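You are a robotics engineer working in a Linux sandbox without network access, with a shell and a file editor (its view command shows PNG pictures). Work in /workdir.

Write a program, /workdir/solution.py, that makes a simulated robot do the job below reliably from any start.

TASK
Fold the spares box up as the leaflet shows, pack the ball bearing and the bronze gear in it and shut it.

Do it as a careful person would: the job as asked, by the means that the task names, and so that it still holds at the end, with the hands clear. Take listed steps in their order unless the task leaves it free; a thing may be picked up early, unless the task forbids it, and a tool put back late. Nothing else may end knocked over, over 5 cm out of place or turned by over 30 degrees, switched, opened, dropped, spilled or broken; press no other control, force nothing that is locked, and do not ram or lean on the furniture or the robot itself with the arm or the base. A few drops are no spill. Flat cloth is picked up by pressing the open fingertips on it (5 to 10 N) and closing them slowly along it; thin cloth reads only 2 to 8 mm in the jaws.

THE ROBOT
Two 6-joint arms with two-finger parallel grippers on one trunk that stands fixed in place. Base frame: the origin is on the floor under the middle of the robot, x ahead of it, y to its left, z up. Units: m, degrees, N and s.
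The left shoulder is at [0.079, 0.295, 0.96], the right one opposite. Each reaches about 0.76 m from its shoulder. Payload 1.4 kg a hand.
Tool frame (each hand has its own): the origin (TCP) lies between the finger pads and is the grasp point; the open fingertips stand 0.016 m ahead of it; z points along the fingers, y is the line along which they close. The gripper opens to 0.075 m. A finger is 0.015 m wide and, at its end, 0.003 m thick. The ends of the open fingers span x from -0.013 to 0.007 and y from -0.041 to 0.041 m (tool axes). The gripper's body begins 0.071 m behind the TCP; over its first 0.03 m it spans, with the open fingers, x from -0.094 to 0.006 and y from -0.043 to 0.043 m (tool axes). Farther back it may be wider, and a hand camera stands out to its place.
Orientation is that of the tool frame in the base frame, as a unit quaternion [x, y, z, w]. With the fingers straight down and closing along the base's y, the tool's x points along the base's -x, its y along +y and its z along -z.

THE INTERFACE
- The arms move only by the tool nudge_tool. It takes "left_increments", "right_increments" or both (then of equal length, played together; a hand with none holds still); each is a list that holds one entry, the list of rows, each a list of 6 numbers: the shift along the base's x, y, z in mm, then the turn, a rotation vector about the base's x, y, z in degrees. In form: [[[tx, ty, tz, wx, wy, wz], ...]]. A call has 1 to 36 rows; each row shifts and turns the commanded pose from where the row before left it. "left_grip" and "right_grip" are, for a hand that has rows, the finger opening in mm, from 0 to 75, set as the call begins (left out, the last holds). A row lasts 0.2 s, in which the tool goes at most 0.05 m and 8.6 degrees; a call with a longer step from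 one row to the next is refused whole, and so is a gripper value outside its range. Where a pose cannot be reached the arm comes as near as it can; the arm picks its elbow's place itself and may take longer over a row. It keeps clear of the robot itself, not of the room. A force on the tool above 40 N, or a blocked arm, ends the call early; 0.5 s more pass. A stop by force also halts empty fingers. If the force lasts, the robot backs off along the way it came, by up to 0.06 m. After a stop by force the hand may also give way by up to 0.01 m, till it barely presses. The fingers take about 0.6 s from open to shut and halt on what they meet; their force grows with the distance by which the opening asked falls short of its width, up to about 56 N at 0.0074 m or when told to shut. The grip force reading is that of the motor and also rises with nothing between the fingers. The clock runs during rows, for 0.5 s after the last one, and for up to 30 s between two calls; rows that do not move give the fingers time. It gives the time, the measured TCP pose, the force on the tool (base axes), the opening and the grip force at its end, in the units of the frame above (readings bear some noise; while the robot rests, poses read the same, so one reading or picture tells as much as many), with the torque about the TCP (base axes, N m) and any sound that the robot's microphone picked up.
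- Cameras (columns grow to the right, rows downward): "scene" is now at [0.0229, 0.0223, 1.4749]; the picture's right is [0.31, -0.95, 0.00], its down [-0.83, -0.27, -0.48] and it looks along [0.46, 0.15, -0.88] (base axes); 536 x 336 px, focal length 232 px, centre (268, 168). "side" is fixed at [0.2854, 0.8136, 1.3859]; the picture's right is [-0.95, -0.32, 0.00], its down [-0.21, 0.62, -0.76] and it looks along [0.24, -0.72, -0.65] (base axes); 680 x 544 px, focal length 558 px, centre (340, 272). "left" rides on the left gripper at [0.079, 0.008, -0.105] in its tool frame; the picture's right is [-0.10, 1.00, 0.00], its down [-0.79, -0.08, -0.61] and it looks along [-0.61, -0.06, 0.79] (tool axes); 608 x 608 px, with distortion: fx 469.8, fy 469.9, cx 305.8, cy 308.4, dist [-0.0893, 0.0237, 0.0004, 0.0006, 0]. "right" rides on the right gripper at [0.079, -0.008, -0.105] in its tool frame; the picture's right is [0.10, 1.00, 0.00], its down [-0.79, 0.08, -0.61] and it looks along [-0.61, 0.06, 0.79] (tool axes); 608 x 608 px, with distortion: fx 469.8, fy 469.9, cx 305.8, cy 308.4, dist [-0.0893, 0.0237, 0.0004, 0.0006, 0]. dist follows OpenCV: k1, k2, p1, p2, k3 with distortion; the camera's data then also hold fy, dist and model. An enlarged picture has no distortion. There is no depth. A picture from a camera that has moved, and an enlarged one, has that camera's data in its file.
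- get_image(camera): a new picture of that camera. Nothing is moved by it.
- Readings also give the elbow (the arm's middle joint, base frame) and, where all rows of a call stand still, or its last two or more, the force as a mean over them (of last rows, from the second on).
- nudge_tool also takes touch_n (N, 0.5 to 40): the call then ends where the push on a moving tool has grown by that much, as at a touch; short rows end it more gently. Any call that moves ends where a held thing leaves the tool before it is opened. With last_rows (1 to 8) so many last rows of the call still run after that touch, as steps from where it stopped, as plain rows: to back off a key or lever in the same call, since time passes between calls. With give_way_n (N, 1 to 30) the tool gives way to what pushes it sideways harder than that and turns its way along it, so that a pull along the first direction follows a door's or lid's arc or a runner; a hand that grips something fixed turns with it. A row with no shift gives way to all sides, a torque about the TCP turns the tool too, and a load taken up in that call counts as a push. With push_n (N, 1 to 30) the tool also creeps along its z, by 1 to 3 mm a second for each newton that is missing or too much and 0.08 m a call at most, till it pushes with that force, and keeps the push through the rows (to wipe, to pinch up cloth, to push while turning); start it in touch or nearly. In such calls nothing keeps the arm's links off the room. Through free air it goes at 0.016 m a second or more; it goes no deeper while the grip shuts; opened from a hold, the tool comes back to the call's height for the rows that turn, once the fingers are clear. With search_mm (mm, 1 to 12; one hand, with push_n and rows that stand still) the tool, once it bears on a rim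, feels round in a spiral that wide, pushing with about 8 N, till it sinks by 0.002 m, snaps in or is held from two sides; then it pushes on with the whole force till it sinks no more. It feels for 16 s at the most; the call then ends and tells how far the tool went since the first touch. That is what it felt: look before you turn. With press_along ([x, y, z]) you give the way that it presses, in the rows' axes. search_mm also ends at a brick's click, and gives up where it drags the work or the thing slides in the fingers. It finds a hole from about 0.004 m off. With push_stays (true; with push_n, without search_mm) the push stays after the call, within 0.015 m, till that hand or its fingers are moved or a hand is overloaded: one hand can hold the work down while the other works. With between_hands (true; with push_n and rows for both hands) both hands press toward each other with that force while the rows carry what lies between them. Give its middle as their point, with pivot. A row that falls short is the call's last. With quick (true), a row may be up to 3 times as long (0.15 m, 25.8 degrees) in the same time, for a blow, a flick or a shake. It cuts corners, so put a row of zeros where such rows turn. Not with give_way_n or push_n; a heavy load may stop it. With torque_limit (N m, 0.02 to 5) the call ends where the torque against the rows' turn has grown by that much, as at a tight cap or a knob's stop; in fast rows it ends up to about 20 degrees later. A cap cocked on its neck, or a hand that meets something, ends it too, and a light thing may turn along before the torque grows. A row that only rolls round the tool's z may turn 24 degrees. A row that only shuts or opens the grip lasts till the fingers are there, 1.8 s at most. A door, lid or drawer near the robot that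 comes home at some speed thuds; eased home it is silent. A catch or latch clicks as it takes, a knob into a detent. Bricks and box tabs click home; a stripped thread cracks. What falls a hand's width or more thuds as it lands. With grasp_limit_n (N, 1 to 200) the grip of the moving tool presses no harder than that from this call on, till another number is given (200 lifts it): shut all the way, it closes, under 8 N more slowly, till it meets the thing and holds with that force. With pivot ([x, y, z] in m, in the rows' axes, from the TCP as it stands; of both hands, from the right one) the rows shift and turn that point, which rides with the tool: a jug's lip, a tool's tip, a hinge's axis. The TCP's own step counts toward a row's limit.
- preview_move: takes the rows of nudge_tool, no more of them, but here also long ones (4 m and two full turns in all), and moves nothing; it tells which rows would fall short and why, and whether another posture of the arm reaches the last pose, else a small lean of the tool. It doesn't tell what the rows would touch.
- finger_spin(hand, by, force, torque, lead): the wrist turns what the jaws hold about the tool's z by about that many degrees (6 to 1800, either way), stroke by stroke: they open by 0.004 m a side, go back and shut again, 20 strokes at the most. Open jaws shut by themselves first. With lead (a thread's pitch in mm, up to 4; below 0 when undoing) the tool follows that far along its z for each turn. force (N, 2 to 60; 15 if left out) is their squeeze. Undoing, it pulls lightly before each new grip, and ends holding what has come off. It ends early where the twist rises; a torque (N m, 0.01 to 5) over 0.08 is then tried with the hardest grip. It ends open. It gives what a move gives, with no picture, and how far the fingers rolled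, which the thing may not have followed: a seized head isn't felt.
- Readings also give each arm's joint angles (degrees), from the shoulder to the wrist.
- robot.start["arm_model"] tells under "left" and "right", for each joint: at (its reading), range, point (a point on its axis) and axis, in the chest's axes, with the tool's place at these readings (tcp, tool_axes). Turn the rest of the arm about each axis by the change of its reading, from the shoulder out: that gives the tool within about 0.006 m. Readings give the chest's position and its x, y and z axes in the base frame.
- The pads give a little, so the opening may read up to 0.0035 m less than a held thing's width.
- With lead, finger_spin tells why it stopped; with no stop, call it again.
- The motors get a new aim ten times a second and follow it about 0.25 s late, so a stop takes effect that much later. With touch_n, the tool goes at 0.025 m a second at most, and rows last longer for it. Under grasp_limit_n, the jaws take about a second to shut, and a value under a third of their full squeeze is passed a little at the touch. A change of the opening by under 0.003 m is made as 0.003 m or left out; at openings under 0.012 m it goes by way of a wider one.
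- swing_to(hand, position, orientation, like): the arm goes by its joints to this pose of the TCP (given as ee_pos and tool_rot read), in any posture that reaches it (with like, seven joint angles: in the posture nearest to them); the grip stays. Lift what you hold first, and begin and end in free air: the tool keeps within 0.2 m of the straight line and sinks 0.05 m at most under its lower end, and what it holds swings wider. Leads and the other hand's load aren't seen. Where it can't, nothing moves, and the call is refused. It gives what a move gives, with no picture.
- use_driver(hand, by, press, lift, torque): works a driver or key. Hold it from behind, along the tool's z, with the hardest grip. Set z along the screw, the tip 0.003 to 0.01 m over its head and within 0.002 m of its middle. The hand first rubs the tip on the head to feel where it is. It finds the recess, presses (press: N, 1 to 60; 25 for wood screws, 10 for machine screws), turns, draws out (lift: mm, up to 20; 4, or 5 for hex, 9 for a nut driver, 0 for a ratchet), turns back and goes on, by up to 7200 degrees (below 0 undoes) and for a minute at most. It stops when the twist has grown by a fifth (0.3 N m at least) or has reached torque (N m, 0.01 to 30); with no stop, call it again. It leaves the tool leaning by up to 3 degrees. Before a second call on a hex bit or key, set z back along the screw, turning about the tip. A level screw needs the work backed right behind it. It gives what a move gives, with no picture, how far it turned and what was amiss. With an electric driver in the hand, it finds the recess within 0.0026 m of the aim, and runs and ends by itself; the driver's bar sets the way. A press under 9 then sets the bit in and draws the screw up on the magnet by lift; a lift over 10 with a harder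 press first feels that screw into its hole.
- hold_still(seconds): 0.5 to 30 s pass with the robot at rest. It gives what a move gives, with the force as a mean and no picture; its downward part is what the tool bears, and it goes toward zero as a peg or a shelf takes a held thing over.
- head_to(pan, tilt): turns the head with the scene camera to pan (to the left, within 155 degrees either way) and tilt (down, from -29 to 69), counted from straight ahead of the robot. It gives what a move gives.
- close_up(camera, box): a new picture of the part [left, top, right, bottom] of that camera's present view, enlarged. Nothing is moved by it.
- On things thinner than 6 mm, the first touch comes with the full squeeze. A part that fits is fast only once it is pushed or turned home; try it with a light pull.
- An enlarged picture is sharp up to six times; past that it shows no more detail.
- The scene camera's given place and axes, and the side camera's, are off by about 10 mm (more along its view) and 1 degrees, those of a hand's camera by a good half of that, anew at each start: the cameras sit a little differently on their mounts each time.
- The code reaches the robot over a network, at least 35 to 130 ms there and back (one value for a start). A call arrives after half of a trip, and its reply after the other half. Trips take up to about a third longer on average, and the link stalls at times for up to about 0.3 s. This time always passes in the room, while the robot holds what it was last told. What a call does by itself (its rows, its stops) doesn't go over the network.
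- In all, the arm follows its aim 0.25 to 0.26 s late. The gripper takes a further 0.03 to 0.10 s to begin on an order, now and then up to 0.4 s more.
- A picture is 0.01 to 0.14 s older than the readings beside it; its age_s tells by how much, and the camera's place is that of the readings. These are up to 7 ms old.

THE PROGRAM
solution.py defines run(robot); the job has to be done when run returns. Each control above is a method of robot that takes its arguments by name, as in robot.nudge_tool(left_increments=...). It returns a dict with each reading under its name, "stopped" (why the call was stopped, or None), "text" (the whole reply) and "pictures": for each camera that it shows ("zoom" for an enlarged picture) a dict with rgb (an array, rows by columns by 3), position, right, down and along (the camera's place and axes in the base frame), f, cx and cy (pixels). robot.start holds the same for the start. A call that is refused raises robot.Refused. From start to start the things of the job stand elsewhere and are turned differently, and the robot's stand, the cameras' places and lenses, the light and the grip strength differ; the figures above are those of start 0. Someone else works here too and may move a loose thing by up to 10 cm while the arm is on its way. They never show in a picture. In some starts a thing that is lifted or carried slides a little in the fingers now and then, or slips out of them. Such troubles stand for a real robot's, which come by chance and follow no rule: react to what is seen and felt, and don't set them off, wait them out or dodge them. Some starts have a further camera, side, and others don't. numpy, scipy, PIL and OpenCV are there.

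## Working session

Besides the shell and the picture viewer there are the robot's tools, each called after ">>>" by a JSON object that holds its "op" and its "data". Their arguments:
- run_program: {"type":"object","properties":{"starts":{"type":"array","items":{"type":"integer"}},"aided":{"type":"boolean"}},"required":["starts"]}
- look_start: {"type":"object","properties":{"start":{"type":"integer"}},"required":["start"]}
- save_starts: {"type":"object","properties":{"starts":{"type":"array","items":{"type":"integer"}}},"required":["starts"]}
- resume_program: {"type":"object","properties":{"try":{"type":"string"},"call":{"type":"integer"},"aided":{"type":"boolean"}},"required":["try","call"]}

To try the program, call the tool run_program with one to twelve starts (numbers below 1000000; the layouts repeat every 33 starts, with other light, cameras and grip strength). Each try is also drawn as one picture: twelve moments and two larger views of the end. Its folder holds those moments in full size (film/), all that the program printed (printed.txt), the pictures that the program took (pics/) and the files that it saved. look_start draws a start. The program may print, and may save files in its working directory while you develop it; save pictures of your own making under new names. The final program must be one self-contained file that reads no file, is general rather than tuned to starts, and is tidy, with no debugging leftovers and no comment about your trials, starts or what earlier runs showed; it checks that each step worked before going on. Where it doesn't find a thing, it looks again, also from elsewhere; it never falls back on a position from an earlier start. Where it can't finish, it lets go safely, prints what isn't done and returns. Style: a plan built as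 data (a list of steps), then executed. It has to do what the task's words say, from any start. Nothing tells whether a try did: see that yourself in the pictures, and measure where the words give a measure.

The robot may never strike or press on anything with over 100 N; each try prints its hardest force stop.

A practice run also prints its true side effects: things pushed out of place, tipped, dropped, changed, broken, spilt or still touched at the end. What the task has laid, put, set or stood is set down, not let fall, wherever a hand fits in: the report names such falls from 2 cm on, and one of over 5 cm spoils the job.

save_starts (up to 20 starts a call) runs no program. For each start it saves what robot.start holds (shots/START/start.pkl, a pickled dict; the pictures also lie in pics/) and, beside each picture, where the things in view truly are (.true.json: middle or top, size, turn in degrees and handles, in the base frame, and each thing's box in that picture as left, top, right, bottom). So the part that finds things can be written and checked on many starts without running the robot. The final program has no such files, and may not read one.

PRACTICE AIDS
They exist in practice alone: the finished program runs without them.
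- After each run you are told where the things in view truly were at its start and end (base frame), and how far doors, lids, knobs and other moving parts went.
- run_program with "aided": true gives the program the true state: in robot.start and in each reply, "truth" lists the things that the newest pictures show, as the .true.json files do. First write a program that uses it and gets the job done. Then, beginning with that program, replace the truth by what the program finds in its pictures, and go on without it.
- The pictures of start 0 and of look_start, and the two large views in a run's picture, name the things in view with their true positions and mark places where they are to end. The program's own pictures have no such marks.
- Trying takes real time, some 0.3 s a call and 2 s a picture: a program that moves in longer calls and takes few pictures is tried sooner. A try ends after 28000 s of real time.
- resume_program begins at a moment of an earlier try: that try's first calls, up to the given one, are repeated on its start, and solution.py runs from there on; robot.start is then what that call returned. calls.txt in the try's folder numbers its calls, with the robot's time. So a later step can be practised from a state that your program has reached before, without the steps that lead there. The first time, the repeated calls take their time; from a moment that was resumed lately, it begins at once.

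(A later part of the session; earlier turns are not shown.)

View /tmp/m.png

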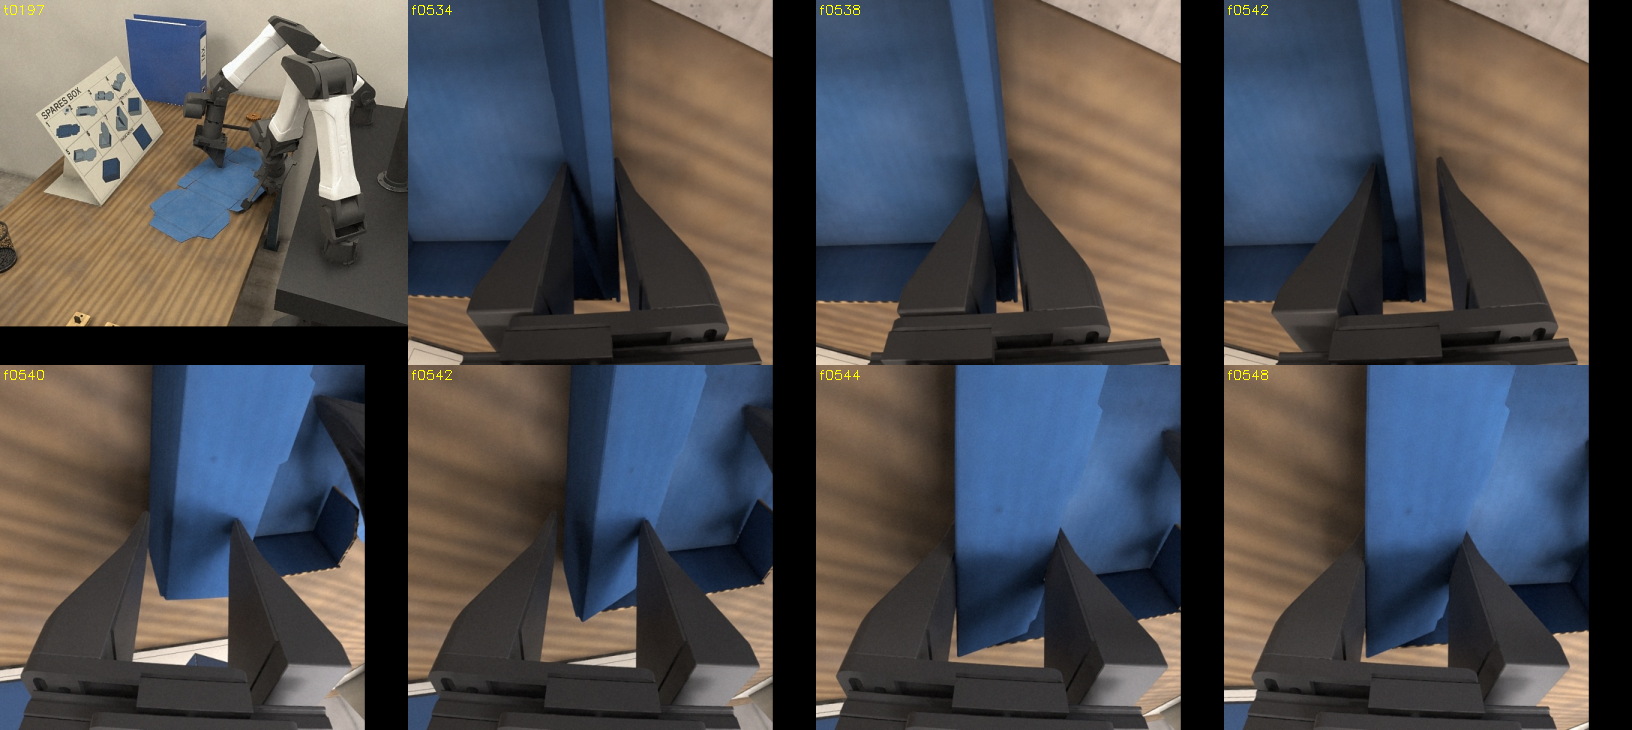

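```bash
cd /workdir; cat env.sh; cat mk.sh; wc -l dev/*.py; cat dev/g_ops.py
```

```text
LIB="dev/a_head.py dev/b_arm.py dev/c_view.py dev/d_rig.py dev/e_box.py dev/e_see.py dev/f_plan.py dev/g_ops.py dev/h_job.py"
#!/bin/bash
cd /workdir; cat "$@" > solution.py; python3 -m py_compile solution.py
    89 dev/a_head.py
   223 dev/b_arm.py
    71 dev/base.py
   126 dev/c_view.py
     1 dev/cfg.py
   204 dev/d_rig.py
   124 dev/driver.py
    17 dev/e1.py
    11 dev/e2.py
    16 dev/e3.py
    19 dev/e4.py
    12 dev/e5.py
    15 dev/e6.py
    22 dev/e7.py
   124 dev/e_box.py
   196 dev/e_see.py
    16 dev/f1.py
    17 dev/f2.py
    27 dev/f3.py
    20 dev/f4.py
    24 dev/f5.py
    40 dev/f6.py
    14 dev/f7.py
    28 dev/f8.py
   126 dev/f_plan.py
    27 dev/g1.py
    12 dev/g2.py
    25 dev/g3.py
    26 dev/g4.py
    13 dev/g5.py
   699 dev/g_ops.py
    62 dev/h1.py
    47 dev/h10.py
    30 dev/h11.py
    23 dev/h12.py
    31 dev/h13.py
    23 dev/h14.py
    55 dev/h2.py
     8 dev/h3.py
    54 dev/h4.py
    72 dev/h5.py
    67 dev/h6.py
    76 dev/h7.py
    13 dev/h8.py
    32 dev/h9.py
   384 dev/h_job.py
    25 dev/k1.py
    28 dev/p1.py
    57 dev/vis0.py
   102 dev/x_dbg.py
  3573 total
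# ---------------------------------------------------------------- paths on the card

SPRING = 0.54                          # share of its deepest fold that a crease keeps
LOW_FOLD = 62                          # a panel that seems to be folded by less may in truth lie much lower
MOMENT = 1.4                           # N mm that a crease resists with, per mm of its length
DRAG = 11                              # N with which the card is pressed to slide it
# Stages of raising the front wall: angles of the wall, its top and the inner wall; how far the finger reaches past the
# edge; the jaws' opening; the hand's outward lean; the force inward and downward.
RAISING = (((9, 10, 9), 9, 0, 22, (2.6, -1)), ((21, 11, 10), 12, 0, 20, (2.8, -0.5)), ((36, 12, 11), 15, 0, 17, (2.3, 0)),
           ((54, 12, 11), 17, 20, 15, (2.2, 0)), ((74, 10, 10), 18, 42, 15, (1.8, 0)), ((90, 12, 11), 18, 42, 15, (2.5, 1)))
# Stages of turning the inner wall down: the jaws' middle, inward from the crease and up; their opening, lean and force.
# They shut only when they are deep down, so that they push the inner wall near its tabs.
TURNING = ((6, 54, 42, 15, (3.5, 3)), (8, 44, 42, 15, (2, 4.5)), (11, 34, 42, 15, (2, 6)), (14, 24, 38, 12, (1, 6.5)),
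           (14, 16, 34, 8, (1, 5.5)), (13, 12, 30, 4, (1, 4)), (10, 12, 24, 3, (0, 2)), (6, 12, 17, 2, (0, 2)), (4, 12, 0, 2, (0, 2)))
# Stages of the lid's way: the back wall's angle, the lid's, and how far from the lid's crease the finger pushes.
SHUTTING = ((48, 4, 100), (62, 8, 70), (77, 10, 48), (90, 12, 38), (90, 30, 44), (90, 48, 58), (90, 58, 74), (90, 64, 88))
TUCK_GAP = 41                          # opening of the jaws that straddle the crease of the lid's flap
PAD = vec(-3, 0, -9)                   # where the pads hold a thing, from the middle of the fingertips
SIDES = ["right side", "left side"]
WINGS = ["right lid wing", "left lid wing"]
FRONT_EARS = ["left front ear", "right front ear"]
BACK_EARS = ["left back ear", "right back ear"]

# How a job is to be done: its rating, the working hand, that hand's path and the path's number, the other hand's path.
Choice = namedtuple("Choice", "score side path number second", defaults=(-9, None, None, None, None))


def other(side):
    return HANDS[1 - HANDS.index(side)]


def best_of(choices, enough=np.inf):
    best = Choice()
    for choice in choices:
        best = max(best, choice, key=lambda choice: choice.score)
        if best.score >= enough:
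            break
    return best


def leaning(R):
    return np.degrees(np.arccos(np.clip(-R[..., 2, 2], -1, 1)))


def grid(*ranges):
    return [a.ravel().astype(float) for a in np.meshgrid(*ranges)]


def stacked(ways):
    """Waypoints, each given for many paths, as arrays over the paths and their waypoints."""
    count = max(len(way[0]) for way in ways)
    return [np.stack([np.broadcast_to((*way, NO_LOAD)[k], (count, *shape)) for way in ways], 1)
            for k, shape in enumerate([(3,), (3, 3), (6,)])]


def backed(way, by=70, rise=1.0):
    """A waypoint in free air, back along the fingers and upward."""
    p, R = way[:2]
    return p + by * unit(rise * EZ - R[..., 2]), R


def crease_moment(name):
    _, low, high = extent(name)
    return MOMENT * (high - low)


def bending(name, rest, angle):
    """The moment that it takes to fold a crease from its angle of rest on to this one."""
    return crease_moment(name) * np.clip((angle - rest) / (rest / SPRING - rest + 8) - rest / 250, 0, 1)


def lowest_corner(R):
    """The lower corner of a fingertip, from its middle."""
    return R[..., 0] * np.where(R[..., 2, :1] > 0, FIN_EDGE[0], FIN_FRONT)


def spanning(box, name, s, level, angle, force=0, rise=0, shift=0):
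    """Waypoints of jaws that span a panel from its crease to its edge, one finger on the card and one beside it,
    and turn with it."""
    origin, axes = box.crease(name)
    turn = rot(-angle * axes[:, 1])
    R = turn @ rot(np.degrees(2.7 / span(name)) * axes[:, 1]) @ level
    middle = vecs(span(name) / 2, s, 0.1) @ axes.T - lowest_corner(level)[..., 2:] * EZ
    p = origin + middle @ turn.T + rise * EZ + shift * axes[:, 0]
    if not angle:
        return p, R, push(-force * EZ, lowest_corner(R))
    bending = np.r_[0, 0, 0, -min(angle / 13, 1) * crease_moment(name) * axes[:, 1]]
    return p, R, push(-force * EZ - axes[:, 0], (vecs(0, s, 0) @ axes.T - middle @ turn.T + lowest_corner(R)) * [1, 1, 0] - (p * EZ)) + bending


def clamping(box, name, r, s, slant, flip):
    """Jaws round a panel, their tips r from its crease and s along it; slant turns the fingers in its plane."""
    origin, axes = box.panel(name)
    R = hand_axes(-vecs(cosd(slant), sind(slant), 0), vecs(-flip * sind(slant), flip * cosd(slant), 0))
    return origin + vecs(r, s, 0) @ axes.T, axes @ R


def pushing(box, name, about, overlap, s, R, moment=0, thrust=0, gap=0):
    """Waypoints at which the (inner) finger reaches so far past a panel's edge and pushes it from outside to fold the
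    crease named by about, with a thrust toward that crease; and by what angle the finger overhangs the edge."""
    origin, axes = box.panel(name)
    hinge, ground = box.crease(about)
    edge = origin + vecs(span(name), s, -CARD / 2) @ axes.T
    rise = np.degrees(np.arctan2(-axes[2, 0], -axes[2, 2])) + 180
    upright = axes @ rot(-max(90 - rise, 0) * EY if rise < 300 else (rise - 450) * EY)
    points = finger_points(0, 1)
    if gap:
        points[:, 1] = np.minimum(points[:, 1], 0) - gap / 2
    mirror = vecs(1, np.sign(R[..., 1] @ cross(axes[:, 1], EZ) + 1e-9), 1)
    points = points * mirror[:, None] @ inverse(R) @ upright
    tip = points[:, finger_points(0, 1)[:, 2] == 0, 0].min(1)

    def leads(overlap):
        return points[..., 2] - 3 * np.maximum(points[..., 0] - tip[:, None] - overlap, 0)

    lead = leads(overlap).max(1)
    weight = np.exp(leads(overlap) - lead[:, None])
    contact = (points * weight[..., None]).sum(1) / weight.sum(1)[:, None]
    p = edge - vecs(overlap + tip, contact[:, 1], lead) @ upright.T
    contact = contact @ upright.T
    lever = p + contact - hinge
    lever -= ground[:, 1] * (lever @ ground[:, 1])[:, None]
    force = moment * cross(lever, ground[:, 1]) / dot(lever, lever)[:, None] - thrust * unit(lever)
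    return (p, R, push(force, contact)), np.degrees(np.arctan2(leads(overlap + 6).max(1) - leads(overlap - 3).max(1), 9))


def touching(box, name, r, s, R):
    """Where shut fingers touch a panel's outer face with their tips r from its crease: the fingertips' place, the point
    of touch from there, and how far that is from the crease."""
    origin, axes = box.panel(name)
    skin = FINGER_SKIN @ (inverse(R) @ axes).astype(np.float32)
    lead = skin[..., 2] - 2 * np.maximum(skin[..., 0] + r - span(name), 0)
    weight = np.exp(lead - lead.max(1, keepdims=True))
    contact = (weight[:, None] @ skin)[:, 0] / weight.sum(1)[:, None]
    return origin + vecs(r, s - contact[:, 1], -CARD / 2 - lead.max(1)) @ axes.T, contact @ axes.T, r + contact[:, 0]


def passing(obstacles, feet, width):
    """How far a thing whose foot goes along these places keeps from what is not below it, once it has been lifted."""
    way = np.concatenate([np.linspace(a, b, 12) for a, b in zip(feet[1:], feet[2:])])[:, None]
    return np.where(obstacles[:, 2] > way[..., 2] - 4, norm((obstacles - way)[..., :2]), 99).min() - width / 2


class Hands:
    """What the hands can do with the box and the loose things. Each job has a method that plans it and one that does it."""

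    def __init__(self, rig):
        self.rig, self.box, self.table, self.things, self.shunned = rig, None, None, {}, []

    def obstacles(self, box, touched):
        """Points of the raised panels and the loose things: those to keep clear of, and those that may be touched."""
        return [np.concatenate([box.raised_points([name for name in PANELS if (name in touched) == which])]
                               + [place + thing_points(name) for name, place in self.things.items() if (name in touched) == which])
                for which in (False, True)]

    def ways(self, side, ways, gaps, boxes, touched, merit=1, **options):
        """Rate paths of a hand; those that begin like one that has failed rate lower."""
        p, R, load = stacked(ways)
        failures = sum((norm(rotvec(R[:, 1] @ failed.T)) < 22) * (hand == side) for hand, failed in self.shunned)
        merit = np.minimum(merit, np.where(failures, 0.7 ** failures, np.inf))
        return Ways(self.rig.arms[side], self, p, R, load, gaps, boxes, touched, merit, **options)

    def shun(self, choice):
        if choice.side:
            self.shunned.append((choice.side, choice.path[1][1]))

    def withdraw(self):
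        """Let go and take both hands up and away, wherever they are."""
        for side, arm in sorted(self.rig.arms.items(), key=lambda item: -item[1].pose()[0][2]):
            p, R = arm.pose()
            arm.trim = np.zeros(6)
            for ways in ([(p, R)], [(p + max(75 - p[2], 15) * EZ, R)]):
                try:
                    self.rig.go(side, *ways, speed=80, grip=min(arm.gap + 14, 75) if arm.gap > 1 else None)
                except Failed:
                    pass
            self.park(side)

    def park(self, *sides, poses=PARKED):
        self.rig.travel({side: self.rig.arms[side].solve(*poses[side]) for side in sides or HANDS})
        for side in sides or HANDS:
            if not self.rig.arms[side].exact:
                self.rig.renew(side)

    def enter(self, side, way, gap):
        self.rig.travel({side: self.rig.arms[side].solve(*way[:2])}, {side: gap})

    def alone(self, works):
        """The better hand for a job."""
        return best_of(Choice(ways.score[0], ways.side, ways.path(0), ways.index[0]) for ways in map(works, HANDS) if len(ways.score))

    def pair(self, holds, works):
        """The same, with the other hand holding."""
        best = Choice()
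        for worker in sorted(map(works, HANDS), key=lambda ways: -ways.score[:40].sum()):
            if best.score < 0.9 and len(worker.score) and worker.score[0] > best.score:
                holder = holds(other(worker.side))
                score, i, k = best_pair(holder, worker) if len(holder.score) else (-9, 0, 0)
                if score > best.score:
                    best = Choice(score, worker.side, worker.path(k), worker.index[k], holder.path(i))
        return best

    # ---- holding the card down

    def holds(self, side, spots, boxes, force=15, height=CARD, touched=(), lean=0):
        """Ways to press shut fingers on one of these spots of the base, best with this lean toward the lid."""
        R = np.tile(HOLDS, (len(spots), 1, 1))
        corner = lowest(R)
        p = np.repeat([self.box.at("base", x, y, height) for x, y in spots], len(HOLDS), 0) - corner
        way = p, R, push(-force * EZ, corner)
        return self.ways(side, [backed(way)] + [way] * len(boxes) + [backed(way)], 0, boxes[:1] + boxes + boxes[-1:], touched,
                         merit=1.2 - leaning(rot(lean * rot_z(self.box.yaw)[:, 0]) @ R) / 80)

    def press(self, side, path):
        p, R, load = path[1]
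        self.enter(side, path[0], 0)
        self.rig.go(side, (p + 5 * EZ, R), within=2)
        self.rig.go(side, (p, R), (p, R, load), speed=14)

    def lift(self, side, path):
        p, R = self.rig.arms[side].pose()
        self.rig.go(side, (p, path[-1][1]), (p + 8 * EZ, path[-1][1]), path[-1])
        self.park(side)

    # ---- sliding the box

    def drags(self, side, boxes):
        """Ways to press the open fingers on the card and slide it through these places."""
        spots = [(0, y, CARD) for y in (0, 190) if y == 0 or self.box.edge_height("lid") < 4]
        spot, heading, lean = grid(range(len(spots)), np.arange(0, 360, 15), np.arange(-30, 31, 10))
        level = rot_z(heading) @ rot(vecs(0, lean, 0)) @ down(0)
        places = np.array(spots)[spot.astype(int)] - lowest_corner(level)
        ways = [(box.centre + places @ rot_z(box.yaw).T, rot_z(box.yaw) @ level) for box in boxes]
        slide = 0.45 * unit(boxes[-1].centre - boxes[0].centre)
        pressed = [(p, R, push(DRAG * (slide * (k > 0) - EZ), lowest_corner(R))) for k, (p, R) in enumerate(ways)]
        support = [(p[:, 0] - 38 * np.abs(R[:, 0, 1]) - self.table.front - 5) / 15 for p, R in ways]
        return self.ways(side, [backed(ways[0])] + pressed + [backed(ways[-1])], 75, boxes[:1] + boxes + boxes[-1:], (),
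                         merit=np.min(support + [1.25 - np.abs(lean) / 80 - spot / 10], 0), keep=1)

    def carries(self, side, name, boxes):
        """Ways to grip a standing wall and slide the box by it through these places."""
        r, s, flip, slant = grid((span(name) * 0.45,), (0, 25, -25), (1, -1), np.arange(-32, 33, 8))
        ways = [clamping(box, name, r, s, slant, flip) for box in boxes]
        ways = [backed(ways[0]), ways[0]] + [(*way, push(-2 * EZ)) for way in ways[1:]] + [backed(ways[-1])]
        return self.ways(side, ways, [34] + [3] * len(boxes) + [26], boxes[:1] + boxes + boxes[-1:], carried(name),
                         merit=1.25 - np.abs(s) / 200 - np.abs(slant) / 120, keep=1)

    def latched(self):
        return self.box.angles["front wall"] > 80

    def standing(self):
        return [name for name in SIDES if self.box.angles[name] > 65]

    def plan_slide(self, goal):
        boxes = [self.box.toward(goal, share) for share in np.linspace(0, 1, 4)]
        if self.standing():
            return best_of(self.alone(lambda side: self.carries(side, name, boxes)) for name in self.standing())
        return self.alone(lambda side: self.drags(side, boxes))

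    def slide(self, choice):
        rig, side, path = self.rig, choice.side, choice.path
        if self.standing():
            self.enter(side, path[0], 34)
< truncated lines 319-491 >
...     rig.go(side, path[1], within=2)
        for way in path[2:-3]:
            rig.follow(side, [way], most=3)
        rig.wait(15)
        rig.arms[side].trim = np.zeros(6)
        rig.go(side, *path[-3:])
        self.park(side)
        self.lift(other(side), hold)

    def front_hands(self):
        """Places along the front crease, and hands that close across it, by how far they lean outward."""
        s, heading, slant = grid((0, 10, -10), (90, -90), np.arange(-12, 13, 6))
        axes = self.box.crease("front wall")[1]
        return (s, lambda lean: axes @ rot(vecs(0, lean, 0)) @ rot(vecs(slant, 0, 0)) @ rot_z(heading) @ down(0),
                1.25 - np.abs(slant) / 40 - np.abs(s) / 100)

    def front_box(self, wall, top, inner):
        return self.box.folded({"front wall": wall, "wall top": top, "inner wall": inner})

    def raising_stages(self):
        """The stages of RAISING that are still ahead."""
        wall, top, inner = [self.box.angles[name] for name in carried("front wall")]
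        return [(angles[0], top + angles[1], inner + 1.4 * angles[2], *rest) for angles, *rest in RAISING if angles[0] > wall + 6]

    def roll_gaps(self):
        return [stage[4] for stage in self.raising_stages()] + [stage[2] for stage in TURNING]

    def front_rolls(self, side):
        """Ways to push the front wall up, turn the inner wall over the ears and shut the jaws on both."""
        s, hand, merit = self.front_hands()
        origin, axes = self.box.crease("front wall")
        boxes, gaps, lean = [self.box], self.roll_gaps(), self.raising_stages()[0][5]
        overlap = min(14, self.box.at("inner wall", 0, -170, 0)[2] - 2)
        first = pushing(self.box, "inner wall", "front wall", overlap, s, hand(lean), gap=gaps[0])[0][0]
        ways = [(first + 7 * unit(axes[:, 0] + (gaps[0] > 0) * EZ), hand(lean))]
        for *angles, overlap, gap, lean, (inward, downward) in self.raising_stages():
            boxes.append(self.front_box(*angles))
            way = pushing(boxes[-1], "inner wall", "front wall", overlap, s, hand(lean), gap=gap)[0]
            ways.append((*way[:2], push(-inward * axes[:, 0] - downward * EZ)))
        for far, high, _, lean, (inward, downward) in TURNING:
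            boxes.append(self.front_box(90, 65, np.interp(high, (32, 54), (110, 15))))
            ways.append((origin + vecs(-far, s, high - CARD / 2) @ axes.T, hand(lean), push(-inward * axes[:, 0] - downward * EZ)))
        return self.ways(side, [backed(ways[0])] + ways + [backed(ways[-1])], gaps[:1] * 2 + gaps + [34], boxes[:1] + boxes + boxes[-1:],
                         carried("front wall") + FRONT_EARS, merit=merit)

    def plan_roll(self):
        spots = [(x, y) for x in (0, 30, -30) for y in (30, 50)]
        return self.pair(lambda side: self.holds(side, spots, [self.box], lean=20), self.front_rolls)

    def roll(self, choice):
        _, side, path, _, hold = choice
        rig, arm, (p, R, _), gaps = self.rig, self.rig.arms[side], path[1], self.roll_gaps()
        inward = -self.box.crease("front wall")[1][:, 0]
        self.press(other(side), hold)
        self.enter(side, path[0], gaps[0])
        rig.go(side, (p + 5 * EZ, R), within=2)
        rig.go(side, path[1], within=1.5)
        rig.go(side, (p + 10 * inward, R, push(2 * inward)), speed=20)
        stages = list(zip(path[2:-1], gaps))
        for part, most, speed in ((stages[:-3], 3, 40), (stages[-3:], 2, 30)):
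            arm.trim = np.zeros(6)
            for way, gap in part:
                with suppress(Slipped):
                    rig.follow(side, [way], grip=gap, most=most, speed=speed)
        rig.grip(side, 0, rows=6, grasp_limit_n=200)
        arm.trim = np.zeros(6)
        rig.grip(side, 30)
        rig.go(side, arm.pose())
        rig.go(side, path[-1])
        self.park(side)
        self.lift(other(side), hold)

    def plan_seat(self, x):
        return self.alone(lambda side: self.holds(side, [(x, -71.5)], [self.box], 20, 49.5, carried("front wall") + FRONT_EARS))

    def seat(self, choice):
        self.press(choice.side, choice.path)
        self.rig.wait(2)
        self.lift(choice.side, choice.path)

    # ---- the lid

    def lid_lifts(self, side, top):
        """Ways to raise the back wall by the lid's flap. The flap is bent back a little, which keeps the lid straight."""
        r, s, flip, slant = grid((17,), (0, 22, -22), (1, -1), np.arange(-32, 33, 8))
        flap, start = self.box.angles["lid flap"], self.box.angles["back wall"]
        walls = [*np.linspace(start, top, 5), 0.7 * top, 0.45 * top]
        bends = [0, 7, 14, 20, 24, 12, 0]
        boxes = [self.box.folded({"back wall": wall, "lid": self.box.angles["lid"] + bend / 5, "lid flap": flap - bend})
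                 for wall, bend in zip(walls, bends)]
        ways = [(*clamping(box, "lid flap", r, s, slant, flip), push(min(bend / 10, 1.5) * box.panel("lid")[1][:, 2]))
                for box, bend in zip(boxes, bends)]
        return self.ways(side, [backed(ways[0])] + ways + [backed(ways[-1], 60, 0)], [40] + [3] * len(boxes) + [30],
                         boxes[:1] + boxes + boxes[-1:], ["lid flap"], merit=1.25 - np.abs(s) / 200 - np.abs(slant) / 120)

    def plan_lift(self):
        """The higher the lid can be taken, the better."""
        def lifted(top):
            choice = self.pair(lambda side: self.holds(side, spots, [self.box]), lambda side: self.lid_lifts(side, top))
            return choice._replace(score=min(choice.score, (top - 44) / 30))

        spots = [(x, y) for x in (0, 30, -30) for y in (-10, -30, -45)]
        return best_of(map(lifted, (74, 66)), 0.73)

    def lift_lid(self, choice):
        _, side, path, _, hold = choice
        rig = self.rig
        self.press(other(side), hold)
        self.enter(side, path[0], 40)
        rig.go(side, path[1], within=1.5)
        rig.grip(side, 0, grasp_limit_n=200)
        for way in path[2:-3]:
            rig.go(side, way, speed=70)
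        rig.wait(12)
        rig.go(side, *path[-3:-1], speed=90)
        rig.grip(side, 30)
        rig.go(side, path[-1])
        self.park(side)
        self.lift(other(side), hold)

    def lid_stages(self):
        """The stages of SHUTTING that are still ahead."""
        return [stage for stage in SHUTTING if stage[0] > min(self.box.angles["back wall"] + 8, 89)]

    def lid_sweeps(self, side):
        """Ways to push the back wall upright and the lid over with the shut fingers, and then to stand them behind the box."""
        s, twist, slant, apart, low, high = grid((0, 25, -25), np.arange(-180, 180, 15), (-24, -12, 0, 12, 24), (11, 22, 35), (34, 44), (56, 68, 80))
        wall, lid = self.box.angles["back wall"], self.box.angles["lid"]
        first = wall, lid, np.interp(wall + lid, (30, 70), (122, 60))
        stages = [(wall, max(lid, min(first[1] + 10, 64)), r) for wall, lid, r in self.lid_stages()]
        axes = self.box.crease("back wall")[1]
        hand = rot(vecs(slant, 0, 0)) @ rot_z(twist) @ down(0)
        ways, boxes, merit = [], [], [1.3 - np.abs(s) / 150 - np.abs(slant) / 120]
        for k, (wall, lid, r) in enumerate([first] + stages):
            boxes.append(self.box.folded({"back wall": wall, "lid": lid}))
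            R = axes @ rot(vecs(0, 90 - np.clip(wall + lid - apart, low + max(45 - wall - lid, 0), high), 0)) @ hand
            p, contact, reach = touching(boxes[-1], "lid", r, s, R)
            inward = boxes[-1].panel("lid")[1][:, 2]
            force = 230 / (reach + 45 * (lid < 20)) * (k > 0)
            ways.append((p - 12 * inward * (k == 0), R, push(force[:, None] * inward, contact)))
            merit.append((25 + 99 * (wall + lid < 60) + r - reach) / 15)
        post = touching(boxes[-1], "back wall", 0, s, R)[0]
        post -= (post[:, 2:] + lowest_corner(R)[:, 2:]) * EZ + axes[:, 0]
        ways += [(p - 12 * inward, R), (post + 14 * axes[:, 0] + 68 * EZ, R), (post + 9 * axes[:, 0] + 3 * EZ, R),
                 (post, R, push(-14 * EZ, lowest_corner(R)))]
        return self.ways(side, [backed(ways[0], 190 - first[2], 0)] + ways + [(post + 25 * axes[:, 0] + 70 * EZ, R)], 0,
                         boxes[:1] + boxes + boxes[-1:] * 5, carried("back wall") + BACK_EARS, merit=np.min(merit, 0))

    def tucks(self, side):
        """Ways to stand the open jaws against the front wall, and then to hold the lid down with the inner finger
        while the outer one pushes the flap in."""
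        s, twist, slant, lean = grid((0, 18, -18), (80, 90, 100, -80, -90, -100), np.arange(-24, 25, 8), (12, 16, 20))
        axes = self.box.crease("front wall")[1]
        R = axes @ rot(vecs(0, lean, 0)) @ rot(vecs(slant, 0, 0)) @ rot_z(twist) @ down(0)
        across = R[..., 1] * np.sign(R[..., 1] @ axes[:, 0])[:, None] * (TUCK_GAP + 1)
        inner = lowest_corner(R) - across / 2
        ways = [(self.box.at("base", 0, y, z) + np.outer(s, axes[:, 1]) - inner, R) for y, z in ((-90, 33), (-82, 33), (-112, 50), (-108, 138))]
        boxes = [self.box.folded({"back wall": 90.5, "lid": lid}) for lid in (45, 64, 64, 64)]
        rest = self.box.angles["lid flap"]
        for lid, flap, rise, downward, inward in ((64, 0, 20, 0, 0), (67, 0, 0, 1, 0), (67, 86, 0, 1, 2), (67, 108, 0, 1, 4.5),
                                                  (80, 107, 0, 3, 4.5), (80, 0, 3, 0, 0), (90, 0, 0, 6, 0)):
            boxes.append(self.box.folded({"back wall": 90.5, "lid": lid, "lid flap": max(flap, rest, 90 * (lid > 70))}))
            origin, frame = boxes[-1].panel("lid")
            r = span("lid") + 1.5 - across @ frame[:, 0] + (across @ frame[:, 2] - 1.5) * cosd(flap) / sind(flap) if flap else 128
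            ways.append((origin + vecs(r, -s, -CARD / 2 - rise) @ frame.T - inner, R,
                         push(downward * frame[:, 2], inner) + push(-inward * frame[:, 0], inner + across)))
        return self.ways(side, [backed(ways[0])] + ways + [backed(ways[-1])], TUCK_GAP, [self.box] + boxes + boxes[-1:],
                         carried("front wall") + FRONT_EARS + ["lid", "lid flap"],
                         merit=1.3 - np.abs(s) / 100 - np.abs(slant) / 80 - np.abs(cosd(twist)) - np.abs(lean - 16) / 80)

    def plan_shut(self):
        return self.pair(self.tucks, self.lid_sweeps)

    def shut(self, choice):
        _, side, path, _, tuck = choice
        rig, helper, arm = self.rig, other(side), self.rig.arms[other(side)]
        *sweep, off, above, behind, post, away = path
        over, landed, half, tucked, lowered, loosed, home, clear = tuck[5:]
        self.enter(helper, tuck[0], TUCK_GAP)
        rig.go(helper, tuck[1], within=2)
        rig.go(helper, tuck[2], speed=20)
        self.enter(side, sweep[0], 0)
        rig.go(side, sweep[1], within=2.5)
        for way in sweep[2:] + sweep[-1:]:
            rig.follow(side, [way], most=2, speed=60)
        rig.arms[side].trim /= 3
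        rig.go(side, sweep[-1])
        rig.go(helper, *tuck[3:5], over, within=1.5)
        rig.follow(helper, [landed] * 2, most=2, speed=30)
        rig.arms[side].trim = np.zeros(6)
        rig.go(side, off, above, behind, within=1.5)
        rig.go(side, (post[0] + 2 * EZ, post[1]), post, speed=15)
        rig.follow(helper, [half], most=4, speed=30)
        for most in (4, 6, 8):
            rig.follow(helper, [tucked] * 3 + [lowered] * 3, most=most, speed=30)
            if arm.pose()[0][2] < lowered[0][2] + 7:
                break
            arm.trim = np.zeros(6)
        else:
            raise Failed("the lid's flap does not go in")
        arm.trim = np.zeros(6)
        rig.follow(helper, [loosed] * 2, most=2, speed=30)
        rig.follow(helper, [home] * 2, most=3, speed=30)
        rig.go(side, post[:2], behind, away)
        self.park(side)
        rig.wait(25)
        arm.trim = np.zeros(6)
        rig.go(helper, home[:2], (home[0] + 8 * EZ, home[1]), clear, speed=60)
        self.park(helper)

    # ---- moving the loose things

    def takes(self, side, name, routes):
        """Ways to grip a thing from above, carry it level along one of these routes of its foot, and set it down."""
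        width, routes = THINGS[name][0], np.array(routes)
        heading, lean, route, turn = grid(np.arange(-180, 180, 15), np.arange(-40, 41, 10), range(len(routes)), np.arange(-60, 61, 30))
        first, count = rot_z(heading) @ rot(vecs(0, lean, 0)) @ down(0), routes.shape[1]
        ways = []
        for k, share in enumerate(np.clip(np.linspace(-0.4, 1.4, count), 0, 1)):
            R = rot_z(share * turn) @ first
            ways.append((routes[route.astype(int), k] - (R @ PAD) * [1, 1, 0] + (3.2 - lowest_corner(R)[:, 2:]) * EZ, R))
        others = {other: place for other, place in self.things.items() if other != name}
        obstacles = np.concatenate([self.box.raised_points(PANELS), [[0, 0, 0]]] + [place + thing_points(other) for other, place in others.items()])
        rooms = vec(*(passing(obstacles, feet, width) for feet in routes))
        ways = [(ways[0][0] + 60 * EZ, first)] + ways + [(ways[-1][0] + 60 * EZ, R)]
        return self.ways(side, ways, [75, 75] + [width] * (count - 2) + [width + 9] * 2, [self.box] * len(ways), [name], keep=1,
                         merit=np.minimum(1.3 - np.abs(lean) / 70 - np.abs(turn) / 300 - route / 30, rooms[route.astype(int)] / 3))

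    def plan_take(self, name, routes):
        return self.alone(lambda side: self.takes(side, name, routes)) if routes else Choice()

    def take(self, name, sees, choice):
        """Move a thing. sees gives its place from a picture and a rectangle to search."""
        rig, side, arm = self.rig, choice.side, self.rig.arms[choice.side]
        hover, (p, R, _), raised, *carry, (end, level, _), away = choice.path
        width, place, weight = THINGS[name][0], self.things[name], push(3 * EZ)
        self.enter(side, hover, 75)
        rig.settle(side, within=2.5)
        found = sees(rig.hand_view(side), place - 45, place + 45)
        if found is None or norm(found - place) > 22:
            raise Failed(f"the {name} is not where it was")
        p = p + found - place
        rig.go(side, (p + 24 * EZ, R), within=2)
        rig.go(side, (p, R), within=1.5)
        rig.grip(side, 0, rows=6, grasp_limit_n=200)
        if abs(arm.gap - width) > 8:
            raise Failed(f"the jaws have missed the {name}")
        try:
            rig.go(side, (raised[0] + found - place, raised[1], weight), within=3)
            for way in carry:
                rig.go(side, (*way[:2], weight), speed=110)
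            rig.settle(side, within=2)
            rig.go(side, (end + 8 * EZ, level, weight), within=2)
        except Slipped:
            raise
        except Failed:
            (*end, _), level = arm.pose()
            end = vec(*end, p[2])
        rig.go(side, (end, level, weight), (end, level, push(-3 * EZ)), speed=20)
        rig.grip(side, width + 9)
        rig.go(side, (end + 20 * EZ, level), (end + away[0] - choice.path[-2][0], level))
        self.park(side)
```

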